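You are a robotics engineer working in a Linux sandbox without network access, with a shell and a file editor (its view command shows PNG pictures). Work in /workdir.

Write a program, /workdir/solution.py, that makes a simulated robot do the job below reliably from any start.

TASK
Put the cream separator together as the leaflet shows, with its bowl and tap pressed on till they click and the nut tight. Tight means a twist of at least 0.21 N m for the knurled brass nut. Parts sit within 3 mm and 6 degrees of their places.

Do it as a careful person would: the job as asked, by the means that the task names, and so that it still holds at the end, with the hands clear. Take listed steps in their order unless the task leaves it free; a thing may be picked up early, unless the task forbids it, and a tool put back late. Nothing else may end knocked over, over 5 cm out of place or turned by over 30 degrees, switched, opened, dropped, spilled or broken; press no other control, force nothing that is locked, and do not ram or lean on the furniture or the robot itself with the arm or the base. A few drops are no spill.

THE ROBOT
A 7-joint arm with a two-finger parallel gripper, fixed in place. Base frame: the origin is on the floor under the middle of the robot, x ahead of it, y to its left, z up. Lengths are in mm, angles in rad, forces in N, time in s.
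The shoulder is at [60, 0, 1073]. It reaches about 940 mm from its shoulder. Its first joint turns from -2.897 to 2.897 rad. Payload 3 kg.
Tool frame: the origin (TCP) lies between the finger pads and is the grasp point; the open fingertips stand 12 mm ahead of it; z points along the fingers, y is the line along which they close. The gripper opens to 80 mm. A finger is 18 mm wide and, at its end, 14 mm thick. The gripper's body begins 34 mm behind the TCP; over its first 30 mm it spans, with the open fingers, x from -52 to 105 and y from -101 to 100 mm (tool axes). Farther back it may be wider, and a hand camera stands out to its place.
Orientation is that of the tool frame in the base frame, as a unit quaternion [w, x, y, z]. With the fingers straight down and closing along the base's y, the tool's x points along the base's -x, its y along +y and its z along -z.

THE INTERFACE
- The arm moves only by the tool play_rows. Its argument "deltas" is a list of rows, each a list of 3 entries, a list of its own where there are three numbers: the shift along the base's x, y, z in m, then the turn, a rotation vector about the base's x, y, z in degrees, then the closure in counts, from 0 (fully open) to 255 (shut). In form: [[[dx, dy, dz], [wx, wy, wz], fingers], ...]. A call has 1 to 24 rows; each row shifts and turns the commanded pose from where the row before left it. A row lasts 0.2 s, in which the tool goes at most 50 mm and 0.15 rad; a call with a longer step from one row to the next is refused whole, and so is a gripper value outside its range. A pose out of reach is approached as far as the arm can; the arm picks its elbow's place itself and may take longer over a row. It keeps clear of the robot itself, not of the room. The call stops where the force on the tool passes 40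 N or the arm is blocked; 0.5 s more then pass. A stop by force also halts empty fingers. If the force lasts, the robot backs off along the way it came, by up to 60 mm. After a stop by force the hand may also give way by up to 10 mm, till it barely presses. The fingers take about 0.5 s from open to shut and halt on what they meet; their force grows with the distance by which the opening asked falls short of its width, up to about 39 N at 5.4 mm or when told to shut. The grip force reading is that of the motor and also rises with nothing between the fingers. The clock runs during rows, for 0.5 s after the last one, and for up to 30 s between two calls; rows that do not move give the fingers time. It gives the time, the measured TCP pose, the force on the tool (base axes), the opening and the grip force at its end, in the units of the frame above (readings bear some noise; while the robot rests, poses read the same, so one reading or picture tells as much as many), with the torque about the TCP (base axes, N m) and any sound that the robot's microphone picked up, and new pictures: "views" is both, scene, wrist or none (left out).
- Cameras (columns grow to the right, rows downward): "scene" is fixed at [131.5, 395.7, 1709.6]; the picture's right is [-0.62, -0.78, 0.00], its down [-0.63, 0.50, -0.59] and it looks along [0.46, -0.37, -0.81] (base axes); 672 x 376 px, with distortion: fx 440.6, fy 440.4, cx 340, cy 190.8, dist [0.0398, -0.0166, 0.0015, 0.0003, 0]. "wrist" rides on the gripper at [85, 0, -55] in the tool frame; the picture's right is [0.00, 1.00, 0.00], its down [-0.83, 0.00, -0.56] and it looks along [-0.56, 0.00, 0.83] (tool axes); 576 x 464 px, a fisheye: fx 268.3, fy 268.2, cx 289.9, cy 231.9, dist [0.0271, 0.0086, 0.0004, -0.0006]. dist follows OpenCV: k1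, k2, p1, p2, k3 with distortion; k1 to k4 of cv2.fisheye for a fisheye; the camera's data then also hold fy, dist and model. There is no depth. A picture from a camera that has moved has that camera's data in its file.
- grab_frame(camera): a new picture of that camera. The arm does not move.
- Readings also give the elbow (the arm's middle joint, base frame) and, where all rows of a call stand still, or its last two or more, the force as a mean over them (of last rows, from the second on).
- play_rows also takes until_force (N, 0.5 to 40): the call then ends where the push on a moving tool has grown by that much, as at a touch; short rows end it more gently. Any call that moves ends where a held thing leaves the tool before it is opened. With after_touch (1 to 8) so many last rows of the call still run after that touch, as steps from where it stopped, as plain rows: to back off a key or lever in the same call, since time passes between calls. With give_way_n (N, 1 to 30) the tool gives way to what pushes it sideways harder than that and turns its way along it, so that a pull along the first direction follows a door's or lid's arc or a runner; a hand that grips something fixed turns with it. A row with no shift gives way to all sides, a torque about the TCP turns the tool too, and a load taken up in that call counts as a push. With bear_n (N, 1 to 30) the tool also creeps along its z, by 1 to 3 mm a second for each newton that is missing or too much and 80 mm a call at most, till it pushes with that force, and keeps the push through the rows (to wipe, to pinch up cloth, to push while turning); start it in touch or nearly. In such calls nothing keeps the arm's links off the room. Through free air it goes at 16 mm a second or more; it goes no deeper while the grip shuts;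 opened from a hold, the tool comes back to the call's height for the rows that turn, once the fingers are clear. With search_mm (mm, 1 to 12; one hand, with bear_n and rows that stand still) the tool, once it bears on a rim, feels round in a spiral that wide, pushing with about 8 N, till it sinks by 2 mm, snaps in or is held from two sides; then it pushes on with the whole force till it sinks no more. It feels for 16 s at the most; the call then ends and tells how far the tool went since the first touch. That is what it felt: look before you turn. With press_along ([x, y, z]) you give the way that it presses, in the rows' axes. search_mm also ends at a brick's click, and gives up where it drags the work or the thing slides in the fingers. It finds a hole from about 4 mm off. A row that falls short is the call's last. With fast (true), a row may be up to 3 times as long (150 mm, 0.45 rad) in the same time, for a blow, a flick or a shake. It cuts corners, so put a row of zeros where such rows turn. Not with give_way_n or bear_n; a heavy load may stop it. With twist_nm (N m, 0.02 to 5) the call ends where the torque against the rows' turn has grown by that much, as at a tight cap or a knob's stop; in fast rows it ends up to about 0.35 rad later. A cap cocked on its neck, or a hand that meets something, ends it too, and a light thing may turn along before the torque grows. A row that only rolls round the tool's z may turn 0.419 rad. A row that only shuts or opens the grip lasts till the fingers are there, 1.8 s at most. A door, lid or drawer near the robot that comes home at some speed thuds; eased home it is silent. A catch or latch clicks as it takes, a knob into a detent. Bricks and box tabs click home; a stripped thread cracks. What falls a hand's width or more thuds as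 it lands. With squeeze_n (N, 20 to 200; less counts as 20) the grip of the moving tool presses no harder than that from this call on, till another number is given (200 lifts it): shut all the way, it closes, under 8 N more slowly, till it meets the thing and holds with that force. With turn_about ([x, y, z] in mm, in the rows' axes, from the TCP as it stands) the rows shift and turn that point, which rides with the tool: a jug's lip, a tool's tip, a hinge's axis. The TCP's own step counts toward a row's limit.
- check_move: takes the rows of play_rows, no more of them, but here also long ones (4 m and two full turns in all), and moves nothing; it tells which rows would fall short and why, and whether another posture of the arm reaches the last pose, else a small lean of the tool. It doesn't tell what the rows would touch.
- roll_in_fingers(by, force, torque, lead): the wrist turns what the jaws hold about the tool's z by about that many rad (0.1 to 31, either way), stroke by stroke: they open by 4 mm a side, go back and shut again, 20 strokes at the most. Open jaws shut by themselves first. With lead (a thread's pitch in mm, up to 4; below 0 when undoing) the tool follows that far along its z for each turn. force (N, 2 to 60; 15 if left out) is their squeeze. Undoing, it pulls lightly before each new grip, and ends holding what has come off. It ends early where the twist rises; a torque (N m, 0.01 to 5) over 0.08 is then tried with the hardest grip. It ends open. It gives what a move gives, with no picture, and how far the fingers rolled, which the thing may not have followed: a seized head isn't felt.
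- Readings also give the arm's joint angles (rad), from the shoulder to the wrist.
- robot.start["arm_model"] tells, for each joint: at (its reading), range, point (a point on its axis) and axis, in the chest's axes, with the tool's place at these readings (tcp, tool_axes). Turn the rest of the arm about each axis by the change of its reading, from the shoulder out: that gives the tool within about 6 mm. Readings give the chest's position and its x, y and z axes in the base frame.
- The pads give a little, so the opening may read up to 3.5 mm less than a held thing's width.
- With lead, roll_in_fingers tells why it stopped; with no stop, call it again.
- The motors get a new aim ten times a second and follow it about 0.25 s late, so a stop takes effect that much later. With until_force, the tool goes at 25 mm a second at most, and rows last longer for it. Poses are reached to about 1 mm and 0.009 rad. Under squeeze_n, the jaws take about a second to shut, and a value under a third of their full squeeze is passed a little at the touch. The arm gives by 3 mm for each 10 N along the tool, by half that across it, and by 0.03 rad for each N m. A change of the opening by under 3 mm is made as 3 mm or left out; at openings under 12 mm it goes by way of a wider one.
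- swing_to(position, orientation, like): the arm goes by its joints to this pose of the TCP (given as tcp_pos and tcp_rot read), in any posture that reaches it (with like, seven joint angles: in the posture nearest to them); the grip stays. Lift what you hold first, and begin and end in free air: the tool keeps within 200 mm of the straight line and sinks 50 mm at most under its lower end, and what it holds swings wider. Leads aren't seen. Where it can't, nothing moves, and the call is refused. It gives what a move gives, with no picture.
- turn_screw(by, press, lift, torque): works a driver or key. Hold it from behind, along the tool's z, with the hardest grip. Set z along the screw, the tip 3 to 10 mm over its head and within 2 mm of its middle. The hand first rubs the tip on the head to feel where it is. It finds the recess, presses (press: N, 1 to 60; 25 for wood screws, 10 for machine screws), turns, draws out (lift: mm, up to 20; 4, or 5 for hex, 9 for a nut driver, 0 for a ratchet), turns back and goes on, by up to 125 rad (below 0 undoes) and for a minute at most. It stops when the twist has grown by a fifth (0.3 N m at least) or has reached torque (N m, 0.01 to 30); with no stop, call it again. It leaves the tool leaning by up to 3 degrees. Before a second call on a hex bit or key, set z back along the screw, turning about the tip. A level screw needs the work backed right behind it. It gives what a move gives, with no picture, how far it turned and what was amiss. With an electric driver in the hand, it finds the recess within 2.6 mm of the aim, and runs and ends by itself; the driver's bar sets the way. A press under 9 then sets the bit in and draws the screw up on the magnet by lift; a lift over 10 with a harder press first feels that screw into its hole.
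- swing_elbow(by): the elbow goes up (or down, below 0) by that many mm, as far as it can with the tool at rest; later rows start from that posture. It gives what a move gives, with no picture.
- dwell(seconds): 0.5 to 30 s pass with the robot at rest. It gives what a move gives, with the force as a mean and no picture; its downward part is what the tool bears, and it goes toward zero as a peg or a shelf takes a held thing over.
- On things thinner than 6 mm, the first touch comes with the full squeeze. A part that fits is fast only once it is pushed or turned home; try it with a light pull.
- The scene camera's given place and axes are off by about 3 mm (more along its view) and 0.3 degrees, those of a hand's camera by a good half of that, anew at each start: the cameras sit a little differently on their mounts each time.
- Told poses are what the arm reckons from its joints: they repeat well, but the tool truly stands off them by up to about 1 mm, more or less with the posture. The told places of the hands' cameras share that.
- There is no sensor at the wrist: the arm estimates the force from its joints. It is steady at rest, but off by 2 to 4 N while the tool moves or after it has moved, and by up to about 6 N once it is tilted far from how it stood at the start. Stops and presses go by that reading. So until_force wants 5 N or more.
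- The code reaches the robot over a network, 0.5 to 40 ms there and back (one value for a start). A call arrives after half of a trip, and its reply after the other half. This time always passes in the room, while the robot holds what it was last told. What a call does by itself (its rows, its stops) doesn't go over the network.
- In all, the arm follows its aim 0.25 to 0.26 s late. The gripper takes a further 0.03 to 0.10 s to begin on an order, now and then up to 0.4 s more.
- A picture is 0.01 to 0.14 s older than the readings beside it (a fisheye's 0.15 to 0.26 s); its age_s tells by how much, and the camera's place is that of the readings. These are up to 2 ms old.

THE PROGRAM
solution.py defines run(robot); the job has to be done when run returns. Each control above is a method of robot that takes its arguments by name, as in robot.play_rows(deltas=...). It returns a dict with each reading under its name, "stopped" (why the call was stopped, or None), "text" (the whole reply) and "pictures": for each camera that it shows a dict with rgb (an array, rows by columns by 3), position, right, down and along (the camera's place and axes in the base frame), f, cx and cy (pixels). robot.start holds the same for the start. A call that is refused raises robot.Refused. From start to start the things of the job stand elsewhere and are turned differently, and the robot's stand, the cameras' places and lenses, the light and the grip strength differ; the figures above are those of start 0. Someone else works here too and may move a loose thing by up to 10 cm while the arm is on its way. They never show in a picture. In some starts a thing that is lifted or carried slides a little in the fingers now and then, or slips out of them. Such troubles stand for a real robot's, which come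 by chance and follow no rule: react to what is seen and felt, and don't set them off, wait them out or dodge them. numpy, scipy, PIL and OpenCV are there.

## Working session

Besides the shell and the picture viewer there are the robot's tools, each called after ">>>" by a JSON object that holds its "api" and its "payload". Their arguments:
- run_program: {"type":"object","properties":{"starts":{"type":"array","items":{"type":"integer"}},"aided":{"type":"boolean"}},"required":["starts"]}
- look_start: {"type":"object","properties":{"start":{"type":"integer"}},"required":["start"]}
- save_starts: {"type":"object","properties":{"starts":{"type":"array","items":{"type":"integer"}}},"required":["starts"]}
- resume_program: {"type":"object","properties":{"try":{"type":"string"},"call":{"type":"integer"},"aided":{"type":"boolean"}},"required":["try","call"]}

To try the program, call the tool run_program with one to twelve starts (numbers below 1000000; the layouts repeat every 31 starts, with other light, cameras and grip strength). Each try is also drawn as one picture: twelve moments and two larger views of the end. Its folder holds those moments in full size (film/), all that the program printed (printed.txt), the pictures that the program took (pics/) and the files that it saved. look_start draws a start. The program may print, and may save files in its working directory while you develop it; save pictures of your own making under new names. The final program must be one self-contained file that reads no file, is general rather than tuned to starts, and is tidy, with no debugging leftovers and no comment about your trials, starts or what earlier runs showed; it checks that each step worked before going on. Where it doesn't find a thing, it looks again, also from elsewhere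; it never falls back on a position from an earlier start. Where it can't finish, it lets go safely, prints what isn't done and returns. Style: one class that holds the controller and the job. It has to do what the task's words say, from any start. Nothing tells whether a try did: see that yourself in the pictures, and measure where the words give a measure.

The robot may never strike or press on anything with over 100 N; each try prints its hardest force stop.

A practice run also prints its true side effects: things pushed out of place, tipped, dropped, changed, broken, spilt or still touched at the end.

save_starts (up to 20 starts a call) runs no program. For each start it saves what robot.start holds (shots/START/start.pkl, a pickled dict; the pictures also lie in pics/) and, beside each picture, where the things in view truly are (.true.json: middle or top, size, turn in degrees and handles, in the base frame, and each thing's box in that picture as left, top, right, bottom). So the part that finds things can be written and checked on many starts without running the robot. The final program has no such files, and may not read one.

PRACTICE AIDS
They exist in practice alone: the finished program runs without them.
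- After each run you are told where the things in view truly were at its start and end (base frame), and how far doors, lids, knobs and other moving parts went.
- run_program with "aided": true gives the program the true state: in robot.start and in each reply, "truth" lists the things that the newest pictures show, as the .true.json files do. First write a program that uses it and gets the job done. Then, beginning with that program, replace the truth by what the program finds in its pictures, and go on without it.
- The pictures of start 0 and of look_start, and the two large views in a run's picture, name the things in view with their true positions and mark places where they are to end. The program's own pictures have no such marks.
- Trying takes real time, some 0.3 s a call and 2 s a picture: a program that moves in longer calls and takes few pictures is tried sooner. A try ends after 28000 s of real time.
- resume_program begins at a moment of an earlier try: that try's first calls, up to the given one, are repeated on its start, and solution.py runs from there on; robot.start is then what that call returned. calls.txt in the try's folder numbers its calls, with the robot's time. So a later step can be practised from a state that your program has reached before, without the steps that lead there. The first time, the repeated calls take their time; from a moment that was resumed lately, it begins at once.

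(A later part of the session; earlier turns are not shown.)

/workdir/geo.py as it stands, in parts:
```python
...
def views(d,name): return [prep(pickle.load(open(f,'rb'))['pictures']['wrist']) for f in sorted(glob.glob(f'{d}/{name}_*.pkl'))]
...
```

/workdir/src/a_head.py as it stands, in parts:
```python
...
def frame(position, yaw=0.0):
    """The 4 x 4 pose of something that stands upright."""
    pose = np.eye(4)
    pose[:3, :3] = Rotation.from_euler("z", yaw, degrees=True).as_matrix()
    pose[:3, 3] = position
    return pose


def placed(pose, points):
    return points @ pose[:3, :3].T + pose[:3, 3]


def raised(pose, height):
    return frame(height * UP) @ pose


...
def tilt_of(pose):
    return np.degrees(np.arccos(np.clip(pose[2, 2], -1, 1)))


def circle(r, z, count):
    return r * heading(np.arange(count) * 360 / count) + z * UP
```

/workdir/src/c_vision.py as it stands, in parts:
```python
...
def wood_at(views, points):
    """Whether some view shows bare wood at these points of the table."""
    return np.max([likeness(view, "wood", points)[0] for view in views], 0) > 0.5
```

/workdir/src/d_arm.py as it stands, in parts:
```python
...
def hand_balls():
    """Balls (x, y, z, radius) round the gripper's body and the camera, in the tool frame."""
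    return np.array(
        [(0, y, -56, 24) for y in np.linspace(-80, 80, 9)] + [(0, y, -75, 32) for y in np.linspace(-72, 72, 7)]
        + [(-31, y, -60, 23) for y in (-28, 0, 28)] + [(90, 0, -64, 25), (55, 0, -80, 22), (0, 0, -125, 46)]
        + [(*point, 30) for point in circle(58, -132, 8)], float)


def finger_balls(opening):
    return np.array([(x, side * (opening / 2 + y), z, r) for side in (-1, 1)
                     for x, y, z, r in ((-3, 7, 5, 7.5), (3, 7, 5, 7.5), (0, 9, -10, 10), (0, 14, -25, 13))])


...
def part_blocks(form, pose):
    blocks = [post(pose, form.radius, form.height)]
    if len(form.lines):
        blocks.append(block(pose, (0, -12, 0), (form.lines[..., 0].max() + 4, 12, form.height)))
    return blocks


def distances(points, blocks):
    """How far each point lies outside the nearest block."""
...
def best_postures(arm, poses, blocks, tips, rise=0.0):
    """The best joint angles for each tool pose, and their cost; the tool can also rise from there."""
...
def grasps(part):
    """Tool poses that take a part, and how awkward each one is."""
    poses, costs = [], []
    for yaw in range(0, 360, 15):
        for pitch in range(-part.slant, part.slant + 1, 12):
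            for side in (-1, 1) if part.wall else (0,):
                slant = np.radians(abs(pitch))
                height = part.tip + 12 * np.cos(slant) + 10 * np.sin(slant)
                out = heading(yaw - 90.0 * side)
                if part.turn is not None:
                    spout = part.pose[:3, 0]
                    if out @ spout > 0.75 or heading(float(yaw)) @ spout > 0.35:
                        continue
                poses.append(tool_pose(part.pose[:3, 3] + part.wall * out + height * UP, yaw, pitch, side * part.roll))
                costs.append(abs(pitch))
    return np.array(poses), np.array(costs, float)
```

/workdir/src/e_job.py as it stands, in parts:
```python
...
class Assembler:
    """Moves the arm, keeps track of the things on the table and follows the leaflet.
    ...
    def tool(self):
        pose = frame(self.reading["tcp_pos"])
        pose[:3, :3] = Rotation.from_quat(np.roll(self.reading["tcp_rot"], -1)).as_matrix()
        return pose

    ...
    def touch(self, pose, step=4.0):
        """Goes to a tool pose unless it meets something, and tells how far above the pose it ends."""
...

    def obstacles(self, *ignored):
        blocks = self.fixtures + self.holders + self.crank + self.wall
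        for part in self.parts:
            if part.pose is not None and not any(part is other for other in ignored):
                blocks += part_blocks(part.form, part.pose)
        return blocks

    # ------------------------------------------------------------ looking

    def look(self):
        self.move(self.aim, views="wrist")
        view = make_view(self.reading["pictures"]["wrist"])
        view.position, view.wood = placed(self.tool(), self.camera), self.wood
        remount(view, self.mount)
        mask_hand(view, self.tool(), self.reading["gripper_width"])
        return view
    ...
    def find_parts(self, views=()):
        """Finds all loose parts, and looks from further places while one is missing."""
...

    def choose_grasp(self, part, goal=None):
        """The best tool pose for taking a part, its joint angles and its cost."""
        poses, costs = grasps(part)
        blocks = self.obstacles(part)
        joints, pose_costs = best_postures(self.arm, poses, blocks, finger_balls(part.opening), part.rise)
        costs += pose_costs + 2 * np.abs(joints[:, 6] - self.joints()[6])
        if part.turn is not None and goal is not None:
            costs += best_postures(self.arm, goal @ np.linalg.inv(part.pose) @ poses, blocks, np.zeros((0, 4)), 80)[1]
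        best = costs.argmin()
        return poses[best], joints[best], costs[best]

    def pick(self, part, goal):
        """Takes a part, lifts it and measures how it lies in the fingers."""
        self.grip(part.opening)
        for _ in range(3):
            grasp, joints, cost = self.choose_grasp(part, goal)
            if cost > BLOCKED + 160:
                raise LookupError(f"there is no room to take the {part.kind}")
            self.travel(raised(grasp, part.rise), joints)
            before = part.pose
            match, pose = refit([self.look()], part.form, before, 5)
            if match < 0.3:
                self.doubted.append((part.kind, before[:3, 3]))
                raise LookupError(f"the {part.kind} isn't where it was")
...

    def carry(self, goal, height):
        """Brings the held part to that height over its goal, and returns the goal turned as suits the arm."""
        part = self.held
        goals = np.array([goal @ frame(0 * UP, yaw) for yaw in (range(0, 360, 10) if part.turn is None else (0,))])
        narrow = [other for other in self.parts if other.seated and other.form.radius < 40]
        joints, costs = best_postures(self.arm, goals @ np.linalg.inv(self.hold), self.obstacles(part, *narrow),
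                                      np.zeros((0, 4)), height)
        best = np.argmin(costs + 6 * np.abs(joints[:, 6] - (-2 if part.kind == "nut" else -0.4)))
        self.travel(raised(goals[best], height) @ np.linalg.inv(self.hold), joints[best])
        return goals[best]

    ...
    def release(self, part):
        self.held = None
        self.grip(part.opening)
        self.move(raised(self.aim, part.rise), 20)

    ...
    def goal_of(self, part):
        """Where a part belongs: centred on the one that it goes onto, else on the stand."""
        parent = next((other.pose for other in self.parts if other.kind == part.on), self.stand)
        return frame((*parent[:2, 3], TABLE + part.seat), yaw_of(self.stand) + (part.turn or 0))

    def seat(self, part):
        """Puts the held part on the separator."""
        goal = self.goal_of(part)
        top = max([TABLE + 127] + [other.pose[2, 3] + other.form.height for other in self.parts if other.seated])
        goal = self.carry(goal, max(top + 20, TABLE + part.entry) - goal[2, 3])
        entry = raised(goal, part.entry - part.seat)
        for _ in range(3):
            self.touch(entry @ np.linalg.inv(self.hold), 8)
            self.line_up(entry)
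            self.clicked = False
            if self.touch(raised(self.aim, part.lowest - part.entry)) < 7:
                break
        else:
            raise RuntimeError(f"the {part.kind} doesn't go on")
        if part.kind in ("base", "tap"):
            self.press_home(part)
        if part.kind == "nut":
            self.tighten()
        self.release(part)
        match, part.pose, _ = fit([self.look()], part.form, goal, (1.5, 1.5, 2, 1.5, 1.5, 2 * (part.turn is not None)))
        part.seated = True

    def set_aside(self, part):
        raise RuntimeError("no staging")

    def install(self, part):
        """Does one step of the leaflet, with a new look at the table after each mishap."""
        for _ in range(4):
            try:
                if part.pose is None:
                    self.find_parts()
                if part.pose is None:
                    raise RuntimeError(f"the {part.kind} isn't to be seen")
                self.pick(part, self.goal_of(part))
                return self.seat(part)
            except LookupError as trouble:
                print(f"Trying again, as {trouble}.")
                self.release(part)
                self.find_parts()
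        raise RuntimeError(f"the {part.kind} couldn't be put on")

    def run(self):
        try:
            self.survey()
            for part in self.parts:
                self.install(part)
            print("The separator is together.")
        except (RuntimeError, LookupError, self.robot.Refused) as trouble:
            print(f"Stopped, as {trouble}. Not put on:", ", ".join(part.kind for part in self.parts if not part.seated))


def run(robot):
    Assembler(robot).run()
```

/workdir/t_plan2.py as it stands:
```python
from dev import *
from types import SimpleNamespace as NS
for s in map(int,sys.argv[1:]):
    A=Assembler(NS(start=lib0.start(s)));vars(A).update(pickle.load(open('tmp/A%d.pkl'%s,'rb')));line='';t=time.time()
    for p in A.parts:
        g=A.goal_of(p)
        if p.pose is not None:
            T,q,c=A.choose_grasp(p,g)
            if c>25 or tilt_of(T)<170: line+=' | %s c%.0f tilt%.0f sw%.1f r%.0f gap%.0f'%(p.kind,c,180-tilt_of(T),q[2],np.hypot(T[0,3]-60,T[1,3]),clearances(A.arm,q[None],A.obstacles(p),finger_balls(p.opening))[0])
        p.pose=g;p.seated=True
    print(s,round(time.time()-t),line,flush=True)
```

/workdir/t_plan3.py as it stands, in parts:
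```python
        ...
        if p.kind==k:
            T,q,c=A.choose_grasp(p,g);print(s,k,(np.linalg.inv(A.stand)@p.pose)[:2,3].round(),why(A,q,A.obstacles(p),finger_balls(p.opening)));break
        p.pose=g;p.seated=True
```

View /workdir/tmp/a.png

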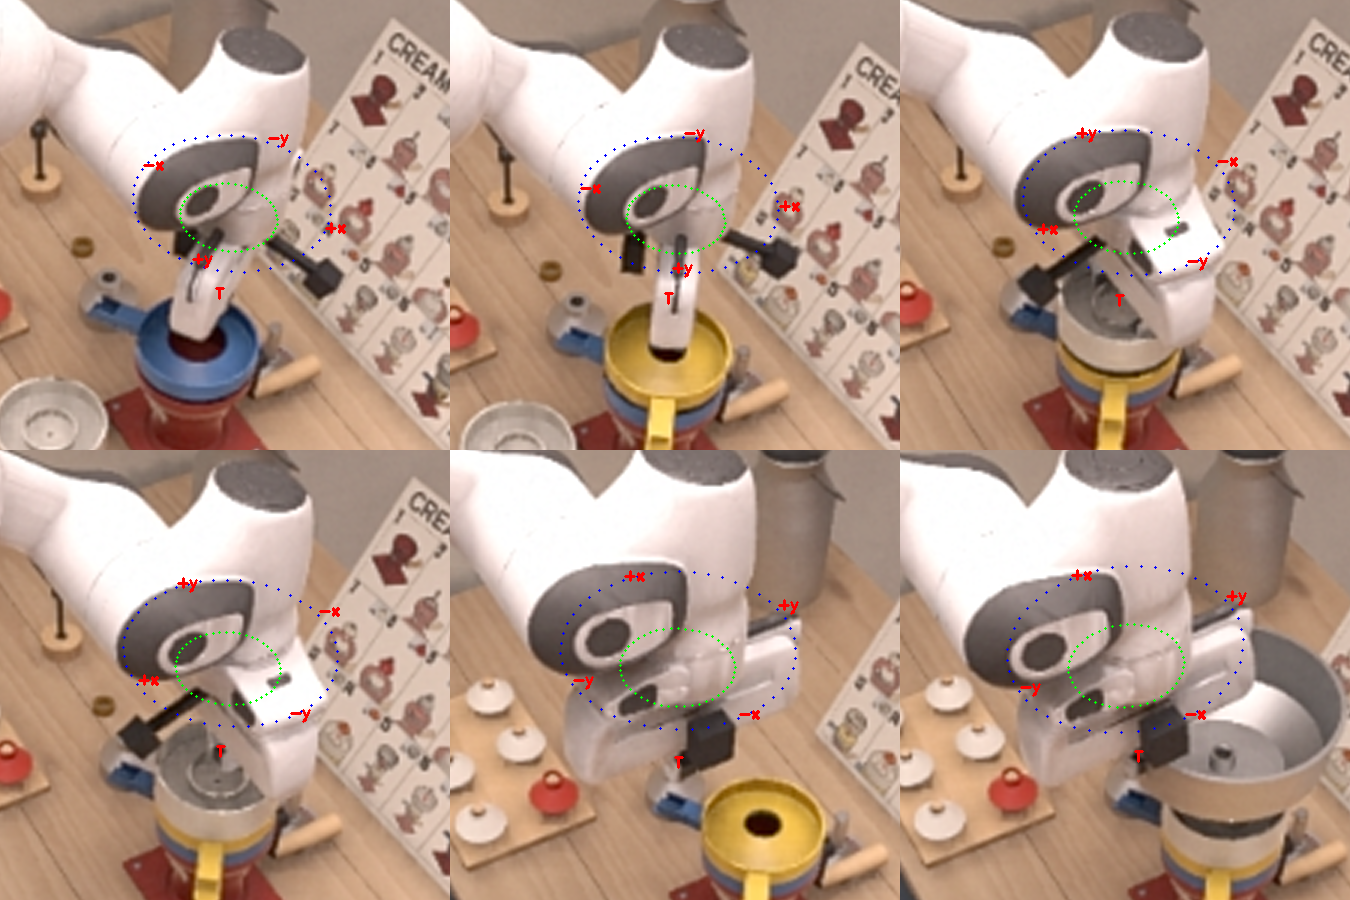

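```bash
cd /workdir; python3 - <<'E'
s=open('/workdir/src/d_arm.py').read()
a=s.index("        + [(-31, y, -60, 23)");b=s.index("def finger_balls")
s=s[:a]+'''        + [(-33, 0, -55, 23), (-33, 0, -78, 23), (95, 0, -66, 26), (55, 0, -85, 22), (0, 0, -125, 46)]
        + [(x, -56, -130, 30) for x in (-12, 12)], float)


'''+s[b:]
s=s.replace("costs.append(abs(pitch))","costs.append(abs(pitch) + 20 * (pitch != 0 and part.kind == \"nut\"))")
open('/workdir/src/d_arm.py','w').write(s)
s=open('/workdir/src/e_job.py').read()
a=s.index("    def obstacles(");b=s.index("    # ------------------------------------------------------------ looking")
s=s[:a]+'''    def obstacles(self, *ignored, done=()):
        """All blocks but those of the ignored parts; the parts in done count as put on."""
        blocks = self.fixtures + self.holders + self.crank + self.wall
        for part in self.parts:
            pose = self.goal_of(part) if any(part is other for other in done) else part.pose
            if pose is not None and not any(part is other for other in ignored):
                blocks += part_blocks(part.form, pose)
        return blocks

'''+s[b:]
s=s.replace('''    def choose_grasp(self, part, goal=None):
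        """The best tool pose for taking a part, its joint angles and its cost."""
        poses, costs = grasps(part)
        blocks = self.obstacles(part)
''','''    def choose_grasp(self, part, done=()):
        """The best tool pose for taking a part, its joint angles and its cost."""
        poses, costs = grasps(part)
        blocks = self.obstacles(part, done=done)
''').replace('''        if part.turn is not None and goal is not None:
            costs += best_postures(self.arm, goal @ np.linalg.inv(part.pose) @ poses, blocks, np.zeros((0, 4)), 80)[1]
''','''        if part.turn is not None:
            ends = self.goal_of(part) @ np.linalg.inv(part.pose) @ poses
            costs += best_postures(self.arm, ends, self.fixtures, np.zeros((0, 4)), 80)[1]
''').replace("def pick(self, part, goal):","def pick(self, part):").replace("self.choose_grasp(part, goal)","self.choose_grasp(part)")
s=s.replace("if other.kind == part.on), self.stand)","if other.seated and other.kind == part.on), self.stand)")
s=s.replace('''    def carry(self, goal, height):
        """Brings the held part to that height over its goal, and returns the goal turned as suits the arm."""
        part = self.held
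        goals = np.array([goal @ frame(0 * UP, yaw) for yaw in (range(0, 360, 10) if part.turn is None else (0,))])
''','''    def carry(self, goal, height, any_turn=True):
        """Brings the held part to that height over its goal, and returns the goal turned as suits the arm."""
        part = self.held
        goals = np.array([goal @ frame(0 * UP, yaw) for yaw in range(0, 360, 10 if any_turn else 360)])
''').replace("TABLE + part.entry) - goal[2, 3])","TABLE + part.entry) - goal[2, 3], part.turn is None)")
a=s.index("    def set_aside(");b=s.index("    def run(self):")
s=s[:a]+'''    def set_aside(self, part):
        """Puts the held part down on a free and handy spot of the table."""
        spots = placed(self.stand, np.array([(ahead, left, 0) for ahead in range(-220, 120, 20) for left in range(-500, 501, 20)]))
        reach, from_stand, from_hand = (np.linalg.norm((spots - place)[:, :2], axis=1)
                                        for place in (self.arm.points[0], self.stand[:3, 3], self.aim[:3, 3]))
        bare = wood_at(self.views, spots[:, None] + circle(part.form.radius + 20, 0, 12)).mean(1)
        merit = (np.minimum(distances(spots + 10 * UP, self.obstacles(part)) - part.form.radius, 70) + 100 * bare
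                 - np.maximum(np.abs(reach - 540) - 140, 0) - np.maximum(250 - from_stand, 0) - 0.02 * from_hand)
        goal = self.carry(frame(spots[merit.argmax()]), 40)
        self.touch(raised(goal, -6) @ np.linalg.inv(self.hold))
        part.pose = goal
        self.release(part)

    def clear_the_way(self, waiting):
        """Moves parts aside that the growing separator would put out of reach."""
        for i, part in enumerate(waiting):
            if i and part.pose is not None and part.kind in ("chamber", "float"):
                later = self.choose_grasp(part, waiting[:i])[2]
                if later > 50 and self.choose_grasp(part)[2] < later - 20:
                    self.pick(part)
                    self.set_aside(part)

    def install(self, part):
        """Does one step of the leaflet, with a new look at the table after each mishap."""
        for _ in range(4):
            try:
                if part.pose is None:
                    self.find_parts()
                if part.pose is None:
                    raise RuntimeError(f"the {part.kind} isn't to be seen")
                if part.kind in ("base", "blue spout"):
                    self.clear_the_way([other for other in self.parts if not other.seated])
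                self.pick(part)
                if part.kind == "nut" and tilt_of(self.aim) < 175:
                    self.set_aside(part)
                    self.pick(part)
                return self.seat(part)
            except LookupError as trouble:
                print(f"Trying again, as {trouble}.")
                self.release(self.held or part)
                self.find_parts()
        raise RuntimeError(f"the {part.kind} couldn't be put on")

'''+s[b:]
open('/workdir/src/e_job.py','w').write(s)
E
cat > src/z_log.py <<'E'


# ---- development only
import pickle as _pk, time as _tm, re as _re, traceback as _tb
_S = SimpleNamespace(n=0, A=None, fits=[], depth=0)
def _w(t): open('log.txt', 'a').write(t + '\n')
class _R:
    def __init__(s, r): s._r = r; s.start = r.start; s.Refused = r.Refused
    def __getattr__(s, k):
        def f(**a):
            try: r = getattr(s._r, k)(**a)
            except s.Refused as e: _w('   REFUSED %s %s' % (k, e)); raise
            _S.n += 1; t = r['text']
            if 'tcp_pos' in r:
                extra = '; '.join(l for l in t.split('\n') if not l.startswith(('time_s', 'tcp_', 'contact_f', 'ft_t', 'gripper_w', 'grip_f', 'joint ang', 'elbow', 'chest', 'mean force', 'joints allow')))
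                _w('   %d %.1f %s%s %s F%s Tz%.2f w%.1f g%.0f q%s %s' % (_S.n, r['time_s'], k[:5], len(a.get('deltas', '')) or '', r['tcp_pos'], r['contact_force'], r['ft_torque'][2], r['gripper_width'], r['grip_force'], np.round(r['joint angles'], 2).tolist(), extra.replace('the force on the tool changed by as much as was asked; the commanded pose now lies on the row\'s line, as far along as the tool got', 'touch')[:400]))
            return r
        return f
def _wrap(name):
    f = getattr(Assembler, name)
    def g(self, *a, **k):
        _S.A = self; _w('%s %s' % (name, getattr(a[0], 'kind', '') if a else ''))
        if name == 'install': _pk.dump({k: v for k, v in vars(self).items() if k not in ('robot', 'views', 'reading')}, open('state_%d.pkl' % _S.n, 'wb'))
        try: return f(self, *a, **k)
        except Exception as e: _w('!! %s: %r' % (name, e)); raise
    setattr(Assembler, name, g)
for _n in ('install', 'pick', 'seat', 'set_aside', 'find_parts', 'press_home', 'tighten', 'release', 'recover'):
    if hasattr(Assembler, _n): _wrap(_n)
_look = Assembler.look
def _look2(self):
    v = _look(self); v.n = _S.n; v.tool = self.tool(); v.width = self.reading['gripper_width']; _S.A = self
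    _S.fits.append(dict(n=_S.n, view={k: x for k, x in vars(v).items() if k not in ('gx', 'gy', 'grain', 'colour', 'clear')}))
    return v
Assembler.look = _look2
_fit = fit
def fit(views, form, pose, spread, basis=None, above=-1.0, mount_spread=(0,) * 6):
    r = _fit(views, form, pose, spread, basis, above, mount_spread)
    if len(views) == 1 and hasattr(views[0], 'n'):
        kind = [k for k, f in SHAPES.items() if f is form]; B = (basis if basis is not None else np.eye(4))[:3, :3]
        rv = Rotation.from_matrix(r[1][:3, :3] @ pose[:3, :3].T).as_rotvec(degrees=True) @ B
        _w(' fit %s %s n%d %.2f at %s d %s rot %s tilt %.1f' % (kind, 'held' if basis is not None else '', views[0].n, r[0], r[1][:3, 3].round(1), ((r[1] - pose)[:3, 3] @ B).round(1), rv.round(1), tilt_of(r[1])))
        _S.fits.append(dict(n=views[0].n, kind=kind, start=pose, pose=r[1], match=r[0], spread=spread, basis=basis, above=above))
    return r
_cg = Assembler.choose_grasp
def _cg2(self, part, *a, **k):
    r = _cg(self, part, *a, **k); _w(' grasp %s cost %.0f tilt %.0f q %s' % (part.kind, r[2], 180 - tilt_of(r[0]), r[1].round(2).tolist())); return r
Assembler.choose_grasp = _cg2
_route = route
def route(*a):
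    r = _route(*a)
    if r[2] < 0: _w(' route short by %.0f' % r[2])
    return r
_RESUME = None
def run(robot):
    np.set_printoptions(suppress=True)
    try:
        if _RESUME is None: Assembler(_R(robot)).run()
        else: _resume(_R(robot))
    except Exception: print(_tb.format_exc()[-900:])
    finally: _pk.dump(_S.fits, open('fits.pkl', 'wb'))
E
cat > build.py <<'E'
import glob,sys
fs=sorted(glob.glob('/workdir/src/[a-y]_*.py'))
src='\n\n'.join(open(f).read().rstrip('\n')+'\n' for f in fs)
if 'final' not in sys.argv: src+=open('/workdir/src/z_log.py').read()
for a in sys.argv[1:]:
    if a.endswith('.py'): src+='\n'+open(a).read()
compile(src,'solution','exec');open('/workdir/solution.py','w').write(src);print(len(src.split('\n')),'lines')
E
sed -i 's/A.choose_grasp(p,g)/A.choose_grasp(p)/' t_plan2.py t_plan3.py; python3 build.py; (python3 t_plan2.py 0 1 2 3 4 5 > tmp/o1 2>&1 & python3 t_plan2.py 6 7 9 10 11 12 > tmp/o2 2>&1; wait); cat tmp/o1 tmp/o2
```

```text
1112 lines
0 3  | nut c35 tilt12 sw0.0 r782 gap14 | float c28 tilt24 sw0.0 r755 gap15 | tap c12 tilt12 sw0.0 r808 gap65
1 3  | nut c53 tilt12 sw0.0 r831 gap24 | float c56 tilt24 sw0.0 r806 gap3
2 2  | float c30 tilt24 sw0.0 r720 gap11
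3 2  | float c25 tilt0 sw-1.0 r696 gap4
4 2  | float c16 tilt12 sw0.0 r715 gap13
5 3  | base c25 tilt12 sw0.0 r836 gap38 | float c33 tilt24 sw0.0 r639 gap9
6 2 
7 2  | base c72 tilt36 sw0.0 r890 gap3 | nut c44 tilt12 sw0.0 r735 gap7 | float c1076 tilt24 sw1.0 r768 gap-1
9 2  | nut c56 tilt24 sw0.0 r842 gap15 | float c31 tilt24 sw0.0 r727 gap10
10 2  | float c28 tilt24 sw0.0 r766 gap14
11 2  | nut c33 tilt12 sw0.0 r798 gap28 | float c1484 tilt36 sw0.5 r836 gap-17 | tap c41 tilt36 sw0.0 r884 gap66
12 2  | float c29 tilt24 sw0.0 r676 gap13 | tap c19 tilt12 sw0.0 r828 gap65
```

>>> {"api": "run_program", "payload": {"starts": [0,12]}}

```text
start 0: the program ran to its end; ended at 556 s after 278 calls; force stops 0; side effects: sep float is still touched; picture: runs/013_start0/film.png
truly, at the start (base frame, mm): white cone disc middle [529.0, 270.0, 779.0], turned -93.0 degrees; white cone disc middle [524.0, 178.0, 779.0], turned -93.0 degrees; white cone disc middle [519.0, 86.0, 779.0], turned -93.0 degrees; white cone disc middle [621.0, 265.0, 779.0], turned -93.0 degrees; white cone disc middle [616.0, 173.0, 779.0], turned -93.0 degrees; red top disc middle [611.0, 81.0, 784.0], turned -93.0 degrees; separator bowl hood middle [820.0, 1.0, 769.0], turned -107.0 degrees; blue skim milk spout middle [572.0, -280.0, 753.0], turned 91.0 degrees; yellow cream spout middle [572.0, -483.0, 753.0], turned -172.0 degrees; white float chamber middle [544.0, -70.0, 763.0], turned -177.0 degrees; orange float middle [764.0, -274.0, 751.0], turned -140.0 degrees; separator milk tank middle [783.0, -482.0, 785.0], turned -73.0 degrees; separator bowl base middle [776.0, 150.0, 777.0], turned 27.0 degrees; knurled brass nut middle [787.0, 288.0, 746.0], turned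 -103.0 degrees; black milk tap middle [785.0, 359.0, 794.0], turned -115.0 degrees
truly, at the end (base frame, mm): blue skim milk spout middle [713.0, -76.0, 875.0], turned -144.0 degrees; yellow cream spout middle [709.0, -131.0, 895.0], turned -34.0 degrees; white float chamber middle [731.0, -100.0, 925.0], turned 63.0 degrees; orange float middle [764.0, -273.0, 1011.0], turned -140.0 degrees; separator milk tank middle [783.0, -482.0, 785.0], turned -73.0 degrees; black milk tap middle [785.0, 359.0, 794.0], turned -115.0 degrees; cream separator crank middle [842.0, -100.0, 777.0], turned to 0.0 degrees (shut 0.0, open 360.0); cream separator leaflet middle [1012.0, -33.0, 873.0], turned -80.0 degrees
truly, parts that move: cream separator crank turns from 0 (shut) to 360 (open) degrees: 0 at the start, 0 to 0 on the way, 0 at the end
Stopped, as it found no way there; nothing moved. Not put on: float, tank, tap

start 12: the program ran to its end; ended at 1 s after 1 calls; force stops 0; side effects: none; picture: runs/013_start12/film.png
truly, at the start (base frame, mm): white cone disc middle [5.0, 619.0, 779.0], turned -50.0 degrees; white cone disc middle [64.0, 548.0, 779.0], turned -50.0 degrees; white cone disc middle [122.0, 478.0, 779.0], turned -50.0 degrees; white cone disc middle [76.0, 678.0, 779.0], turned -50.0 degrees; white cone disc middle [135.0, 607.0, 779.0], turned -50.0 degrees; red top disc middle [193.0, 536.0, 784.0], turned -50.0 degrees; separator bowl hood middle [253.0, 655.0, 769.0], turned -148.0 degrees; blue skim milk spout middle [447.0, 301.0, 753.0], turned 111.0 degrees; yellow cream spout middle [554.0, 87.0, 753.0], turned -144.0 degrees; white float chamber middle [275.0, 415.0, 763.0], turned 130.0 degrees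; orange float middle [562.0, 453.0, 751.0], turned 34.0 degrees; separator milk tank middle [715.0, 218.0, 785.0], turned -124.0 degrees; separator bowl base middle [343.0, 740.0, 777.0], turned 48.0 degrees; knurled brass nut middle [-81.0, 664.0, 746.0], turned -46.0 degrees; black milk tap middle [177.0, 820.0, 794.0], turned -42.0 degrees; disc holder middle [99.0, 578.0, 768.0], turned -50.0 degrees
truly, at the end (base frame, mm): white cone disc middle [5.0, 619.0, 779.0], turned -50.0 degrees; white cone disc middle [64.0, 548.0, 779.0], turned -50.0 degrees; white cone disc middle [122.0, 478.0, 779.0], turned -50.0 degrees; white cone disc middle [76.0, 678.0, 779.0], turned -50.0 degrees; white cone disc middle [135.0, 607.0, 779.0], turned -50.0 degrees; red top disc middle [193.0, 536.0, 784.0], turned -50.0 degrees; separator bowl hood middle [253.0, 655.0, 769.0], turned -148.0 degrees; blue skim milk spout middle [447.0, 301.0, 753.0], turned 111.0 degrees; yellow cream spout middle [554.0, 87.0, 753.0], turned -144.0 degrees; white float chamber middle [275.0, 415.0, 763.0], turned 130.0 degrees; orange float middle [562.0, 453.0, 751.0], turned 34.0 degrees; separator milk tank middle [715.0, 218.0, 785.0], turned -124.0 degrees; separator bowl base middle [343.0, 740.0, 777.0], turned 48.0 degrees; knurled brass nut middle [-81.0, 664.0, 746.0], turned -46.0 degrees; black milk tap middle [177.0, 820.0, 794.0], turned -42.0 degrees; disc holder middle [99.0, 578.0, 768.0], turned -50.0 degrees
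Stopped, as the arm was stopped on its way. Not put on: base, white disc, white disc, white disc, white disc, white disc, red disc, hood, nut, blue spout, yellow spout, chamber, float, tank, tap
```

```bash
cd /workdir; cat runs/013_start12/log.txt | cut -c1-500; grep -v "^   [0-9]" runs/013_start0/log.txt | cut -c1-170 | head -150
```

```text
   1 0.9 play_1 [-156.7, 459.2, 1064.4] F[-0.8, 0.4, 1.6] Tz0.11 w80.1 g0 q[1.45, -0.13, 0.55, 2.22, 0.08, 1.04, 1.95] stops so far: 1; stopped in row 1: the arm was blocked (arm near the robot's body); the commanded pose is now the measured one
find_parts 
install base
 grasp chamber cost 1 tilt 0 q [-0.14, 0.44, 0.0, 2.4, -0.0, 0.3, -2.5]
 grasp float cost 34 tilt 24 q [-0.46, 1.16, 0.0, 1.02, 0.47, 1.09, 1.13]
pick base
 grasp base cost 0 tilt 0 q [0.2, 0.92, 0.0, 1.37, -0.0, 0.85, -3.2]
 fit ['base']  n19 0.72 at [777.5 149.9 740. ] d [0.7 0.8 0. ] rot [0. 0. 0.] tilt 0.0
 fit ['base'] held n23 0.65 at [775.7 149.7 799.2] d [ 1.8  0.1 -1.4] rot [0.2 1.4 0. ] tilt 1.5
seat base
 fit ['base'] held n27 0.63 at [ 729.2 -100.7  866.6] d [-0.8  0.3  0.2] rot [ 0.3 -3.  -0. ] tilt 2.9
press_home base
release base
 fit ['base']  n39 0.76 at [ 729.6 -100.7  844. ] d [-0.5 -0.5 -0.5] rot [-0.1  0.1 -0. ] tilt 0.1
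install white disc
pick white disc
 grasp white disc cost 17 tilt 0 q [0.44, 0.68, 0.0, 1.91, -0.0, 0.55, -0.35]
 fit ['white disc']  n43 0.75 at [621.3 264.7 769. ] d [-0.6 -0.1  0. ] rot [0. 0. 0.] tilt 0.0
 fit ['white disc'] held n47 0.71 at [619.8 263.5 831.2] d [-2.1 -0.2  0.6] rot [-0.2  0.7  0. ] tilt 0.7
seat white disc
 fit ['white disc'] held n51 0.69 at [732.8 -99.8 924. ] d [ 3.9 -0.1 -1.6] rot [ 0.3 -0.9 -0. ] tilt 0.9
 fit ['white disc'] held n53 0.71 at [ 730.3 -100.5  926.5] d [ 0.  -0.2 -0.1] rot [-0.1 -0.   0. ] tilt 0.4
release white disc
 fit ['white disc']  n59 0.60 at [ 729.6 -100.1  850.1] d [ 0.   0.6 -1.3] rot [ 0.  -0.3 -0. ] tilt 0.3
install white disc
pick white disc
 grasp white disc cost 17 tilt 0 q [0.3, 0.6, 0.0, 2.07, -0.0, 0.47, -0.48]
 fit ['white disc']  n63 0.74 at [616.4 173.  769. ] d [-0.4  0.1  0. ] rot [0. 0. 0.] tilt 0.0
 fit ['white disc'] held n67 0.64 at [617.4 174.1 829.1] d [ 1.8 -0.1 -1.2] rot [-0.1 -0.3 -0. ] tilt 0.4
seat white disc
 fit ['white disc'] held n71 0.63 at [ 729.7 -100.9  926.1] d [0.2 0.2 0.2] rot [ 0.1 -0.2 -0. ] tilt 0.1
release white disc
 fit ['white disc']  n76 0.54 at [ 729.8 -100.2  856.5] d [0.2 0.5 1.2] rot [ 0.8 -3.8  0. ] tilt 3.9
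install white disc
pick white disc
 grasp white disc cost 17 tilt 0 q [0.19, 0.4, 0.0, 2.47, -0.0, 0.26, -0.34]
 fit ['white disc']  n80 0.72 at [519.1  86.2 769. ] d [-0.5 -0.1  0. ] rot [0. 0. 0.] tilt 0.0
 fit ['white disc'] held n84 0.68 at [520.9  87.2 829.6] d [ 2.1 -0.1 -1.2] rot [-0.2 -0.2 -0. ] tilt 0.3
seat white disc
 fit ['white disc'] held n88 0.65 at [ 728.8 -100.6  926.4] d [-0.1  0.  -0.1] rot [ 0.2  0.1 -0. ] tilt 0.3
release white disc
 fit ['white disc']  n93 0.58 at [ 730.1 -100.5  858.2] d [ 0.5  0.2 -1. ] rot [-0.3 -0.9 -0. ] tilt 1.0
install white disc
pick white disc
 grasp white disc cost 17 tilt 0 q [0.37, 0.45, 0.0, 2.37, -0.0, 0.32, -0.42]
 fit ['white disc']  n97 0.77 at [524.2 177.9 769. ] d [-0.6 -0.2  0. ] rot [0. 0. 0.] tilt 0.0
 fit ['white disc'] held n101 0.68 at [525.5 178.9 829.5] d [ 2.  -0.5 -1.2] rot [-0.1 -0.1 -0. ] tilt 0.1
seat white disc
 fit ['white disc'] held n105 0.65 at [ 725.7 -101.8  927.7] d [-4.2  0.1  1.6] rot [0. 1. 0.] tilt 1.0
 fit ['white disc'] held n107 0.69 at [733.5 -99.2 924.5] d [ 4.3 -0.1 -1.6] rot [-0.1 -1.  -0. ] tilt 1.2
 fit ['white disc'] held n109 0.66 at [ 725.8 -101.9  927.8] d [-4.1  0.1  1.8] rot [0.1 1.  0. ] tilt 1.3
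 fit ['white disc'] held n114 0.68 at [733.8 -99.4 924. ] d [ 4.1 -0.2 -1.7] rot [-0.1 -0.5 -0. ] tilt 0.6
 fit ['white disc'] held n116 0.65 at [ 729.9 -100.4  925.9] d [ 0.2  0.  -0. ] rot [-0.  -0.1 -0. ] tilt 0.3
release white disc
 fit ['white disc']  n122 0.67 at [ 730.1 -100.2  862.6] d [ 0.6  0.5 -0.5] rot [ 0.6 -1.3 -0. ] tilt 1.4
install white disc
pick white disc
 grasp white disc cost 17 tilt 0 q [0.52, 0.53, 0.0, 2.22, -0.0, 0.39, -0.53]
 fit ['white disc']  n126 0.78 at [529.4 269.7 769. ] d [-0.6 -0.2  0. ] rot [0. 0. 0.] tilt 0.0
 fit ['white disc'] held n130 0.66 at [528.4 268.2 831. ] d [-1.4 -0.2  0.4] rot [-0.1  0.7  0. ] tilt 0.7
seat white disc
 fit ['white disc'] held n134 0.63 at [733.2 -99.9 924.3] d [ 3.6  0.1 -1.5] rot [ 0.3 -0.7 -0. ] tilt 0.7
 fit ['white disc'] held n136 0.66 at [ 729.8 -100.3  926.8] d [ 0.2  0.1 -0.1] rot [ 0.  -0.2 -0. ] tilt 0.5
release white disc
 fit ['white disc']  n142 0.64 at [ 730.  -100.3  866.5] d [ 0.4  0.4 -0.5] rot [ 0.4 -1.7  0. ] tilt 1.8
install red disc
pick red disc
 grasp red disc cost 17 tilt 0 q [0.15, 0.55, 0.0, 2.16, -0.0, 0.42, -0.38]
 fit ['red disc']  n146 0.88 at [610.7  80.9 769. ] d [-0.6 -0.3  0. ] rot [0. 0. 0.] tilt 0.0
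 fit ['red disc'] held n150 0.89 at [609.5  80.4 839.7] d [-1.1 -0.3  0.1] rot [-0.2  0.7  0. ] tilt 0.8
seat red disc
 fit ['red disc'] held n154 0.75 at [ 732.4 -100.2  925.4] d [ 3.1 -0.1 -0.9] rot [-0.1 -0.8 -0. ] tilt 0.9
 fit ['red disc'] held n156 0.78 at [ 726.5 -100.8  926.5] d [-3.5  0.2  0.9] rot [0.1 1.2 0. ] tilt 1.5
 fit ['red disc'] held n158 0.71 at [ 733.  -101.   925.4] d [ 3.6  0.  -0.8] rot [ 0.3 -1.3 -0. ] tilt 1.3
release red disc
 fit ['red disc']  n164 0.58 at [ 729.2 -100.3  871.2] d [-0.3  0.4  0.2] rot [-0.5 -0.2 -0. ] tilt 0.5
install hood
pick hood
 grasp hood cost 8 tilt 0 q [0.32, 1.1, -0.5, 1.15, 0.53, 1.01, 1.61]
 fit ['hood']  n168 0.71 at [820.2   1.3 740. ] d [0.2 0.3 0. ] rot [0. 0. 0.] tilt 0.0
 fit ['hood'] held n172 0.81 at [820.2   1.  785.6] d [ 0.3 -0.1 -0.7] rot [0. 0. 0.] tilt 0.0
seat hood
 fit ['hood'] held n177 0.79 at [ 729.9 -100.7  926.2] d [-0.   0.   0.1] rot [-0.1  0.4 -0. ] tilt 0.2
release hood
 fit ['hood']  n182 0.81 at [ 730.  -100.6  849.1] d [ 0.5  0.1 -0.3] rot [ 0.1 -0.3 -0. ] tilt 0.3
install nut
pick nut
 grasp nut cost 35 tilt 12 q [0.36, 1.12, 0.0, 1.17, 0.21, 0.7, -0.84]
 fit ['nut']  n186 0.87 at [787.5 287.6 740. ] d [-0.3  0.5  0. ] rot [0. 0. 0.] tilt 0.0
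 fit ['nut'] held n190 0.80 at [787.4 287.8 784.4] d [ 0.4  0.  -0.5] rot [-0.   0.4 -0. ] tilt 0.4
set_aside nut
release nut
pick nut
 grasp nut cost 0 tilt 0 q [0.65, 0.83, 0.0, 1.7, -0.0, 0.61, -1.97]
 fit ['nut']  n200 0.86 at [592.1 400.2 740. ] d [1.1 0.1 0. ] rot [0. 0. 0.] tilt 0.0
 fit ['nut'] held n204 0.82 at [591.7 399.9 785. ] d [ 0.5  0.3 -0.8] rot [0.1 0.3 0. ] tilt 0.3
seat nut
 route short by -0
 fit ['nut'] held n208 0.72 at [ 729.3 -100.9  926.3] d [-0.1  0.  -0.2] rot [-0.1  0.1 -0. ] tilt 0.2
tighten 
release nut
 fit ['nut']  n217 0.82 at [ 730.8 -100.7  905.9] d [ 1.2 -0.  -1.5] rot [-0.4  0.2 -0. ] tilt 0.4
install blue spout
 grasp chamber cost 0 tilt 0 q [-0.14, 0.44, 0.0, 2.4, -0.0, 0.3, 0.38]
 grasp float cost 27 tilt 24 q [-0.46, 1.16, 0.0, 1.02, 0.47, 1.09, 1.13]
pick blue spout
 grasp blue spout cost 0 tilt 0 q [-0.61, 0.49, 0.0, 2.3, -0.0, 0.35, 0.7]
 fit ['blue spout']  n221 0.92 at [ 542.7 -280.7  740. ] d [ 0.2 -0.4  0. ] rot [ 0.   0.  -0.5] tilt 0.0
 fit ['blue spout'] held n225 0.89 at [ 540.5 -281.6  777.7] d [ 0.8 -1.9 -1.1] rot [-1.4 -0.1 -1.5] tilt 1.4
seat blue spout
 fit ['blue spout'] held n229 0.74 at [ 730.4 -100.   879.2] d [ 0.2 -0.3 -0.8] rot [-0.8 -0.1 -0.3] tilt 0.8
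release blue spout
 fit ['blue spout']  n234 0.76 at [ 730.9 -100.3  862.5] d [ 0.8 -0.2  0.8] rot [ 0.1 -0.2  0.5] tilt 0.2
install yellow spout
pick yellow spout
 grasp yellow spout cost 1 tilt 0 q [-0.84, 1.16, 0.0, 1.0, -0.0, 0.98, -0.84]
 fit ['yellow spout']  n238 0.87 at [ 577.5 -519.7  740. ] d [ 0.3 -1.   0. ] rot [ 0.   0.  -0.3] tilt 0.0
 fit ['yellow spout'] held n242 0.74 at [ 580.9 -520.5  781.5] d [ 3.7 -2.  -0.1] rot [-0.6 -0.2 -4.2] tilt 0.7
seat yellow spout
 fit ['yellow spout'] held n246 0.84 at [730.8 -99.9 907.9] d [-0.3 -0.3 -0.8] rot [-0.6  0.2 -1.2] tilt 0.5
release yellow spout
 fit ['yellow spout']  n251 0.84 at [ 730.  -100.4  882. ] d [-0.1 -0.2 -0.2] rot [ 0.  -0.1  0.3] tilt 0.1
install chamber
pick chamber
 grasp chamber cost 0 tilt 0 q [-0.14, 0.44, 0.0, 2.4, -0.0, 0.3, -2.5]
 fit ['chamber']  n255 0.92 at [544.5 -70.2 740. ] d [-0.2 -0.   0. ] rot [0. 0. 0.] tilt 0.0
 fit ['chamber'] held n259 0.78 at [544.4 -69.8 798.3] d [ 0.1 -0.6 -0.1] rot [-0.  -0.2  0. ] tilt 0.2
seat chamber
 fit ['chamber'] held n263 0.68 at [ 730.  -100.3  928.2] d [0.2 0.2 0.1] rot [ 0.2 -0.1 -0. ] tilt 0.2
release chamber
 fit ['chamber']  n268 0.86 at [ 731.1 -100.4  902.2] d [ 1.  -0.3  0.1] rot [-0.1 -0.1 -0. ] tilt 0.1
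install float
pick float
 grasp float cost 29 tilt 24 q [-0.46, 1.16, 0.0, 1.02, 0.47, 1.09, 1.13]
 fit ['float']  n272 0.80 at [ 764.3 -274.5  740. ] d [ 0.3 -0.1  0. ] rot [0. 0. 0.] tilt 0.0
 fit ['float'] held n276 0.55 at [ 764.4 -274.5  784.1] d [ 0.3 -0.3 -1.9] rot [-0.1 -5.5  0. ] tilt 5.5
seat float
   REFUSED swing_to it found no way there; nothing moved
!! seat: Refused('it found no way there; nothing moved')
!! install: Refused('it found no way there; nothing moved')
```

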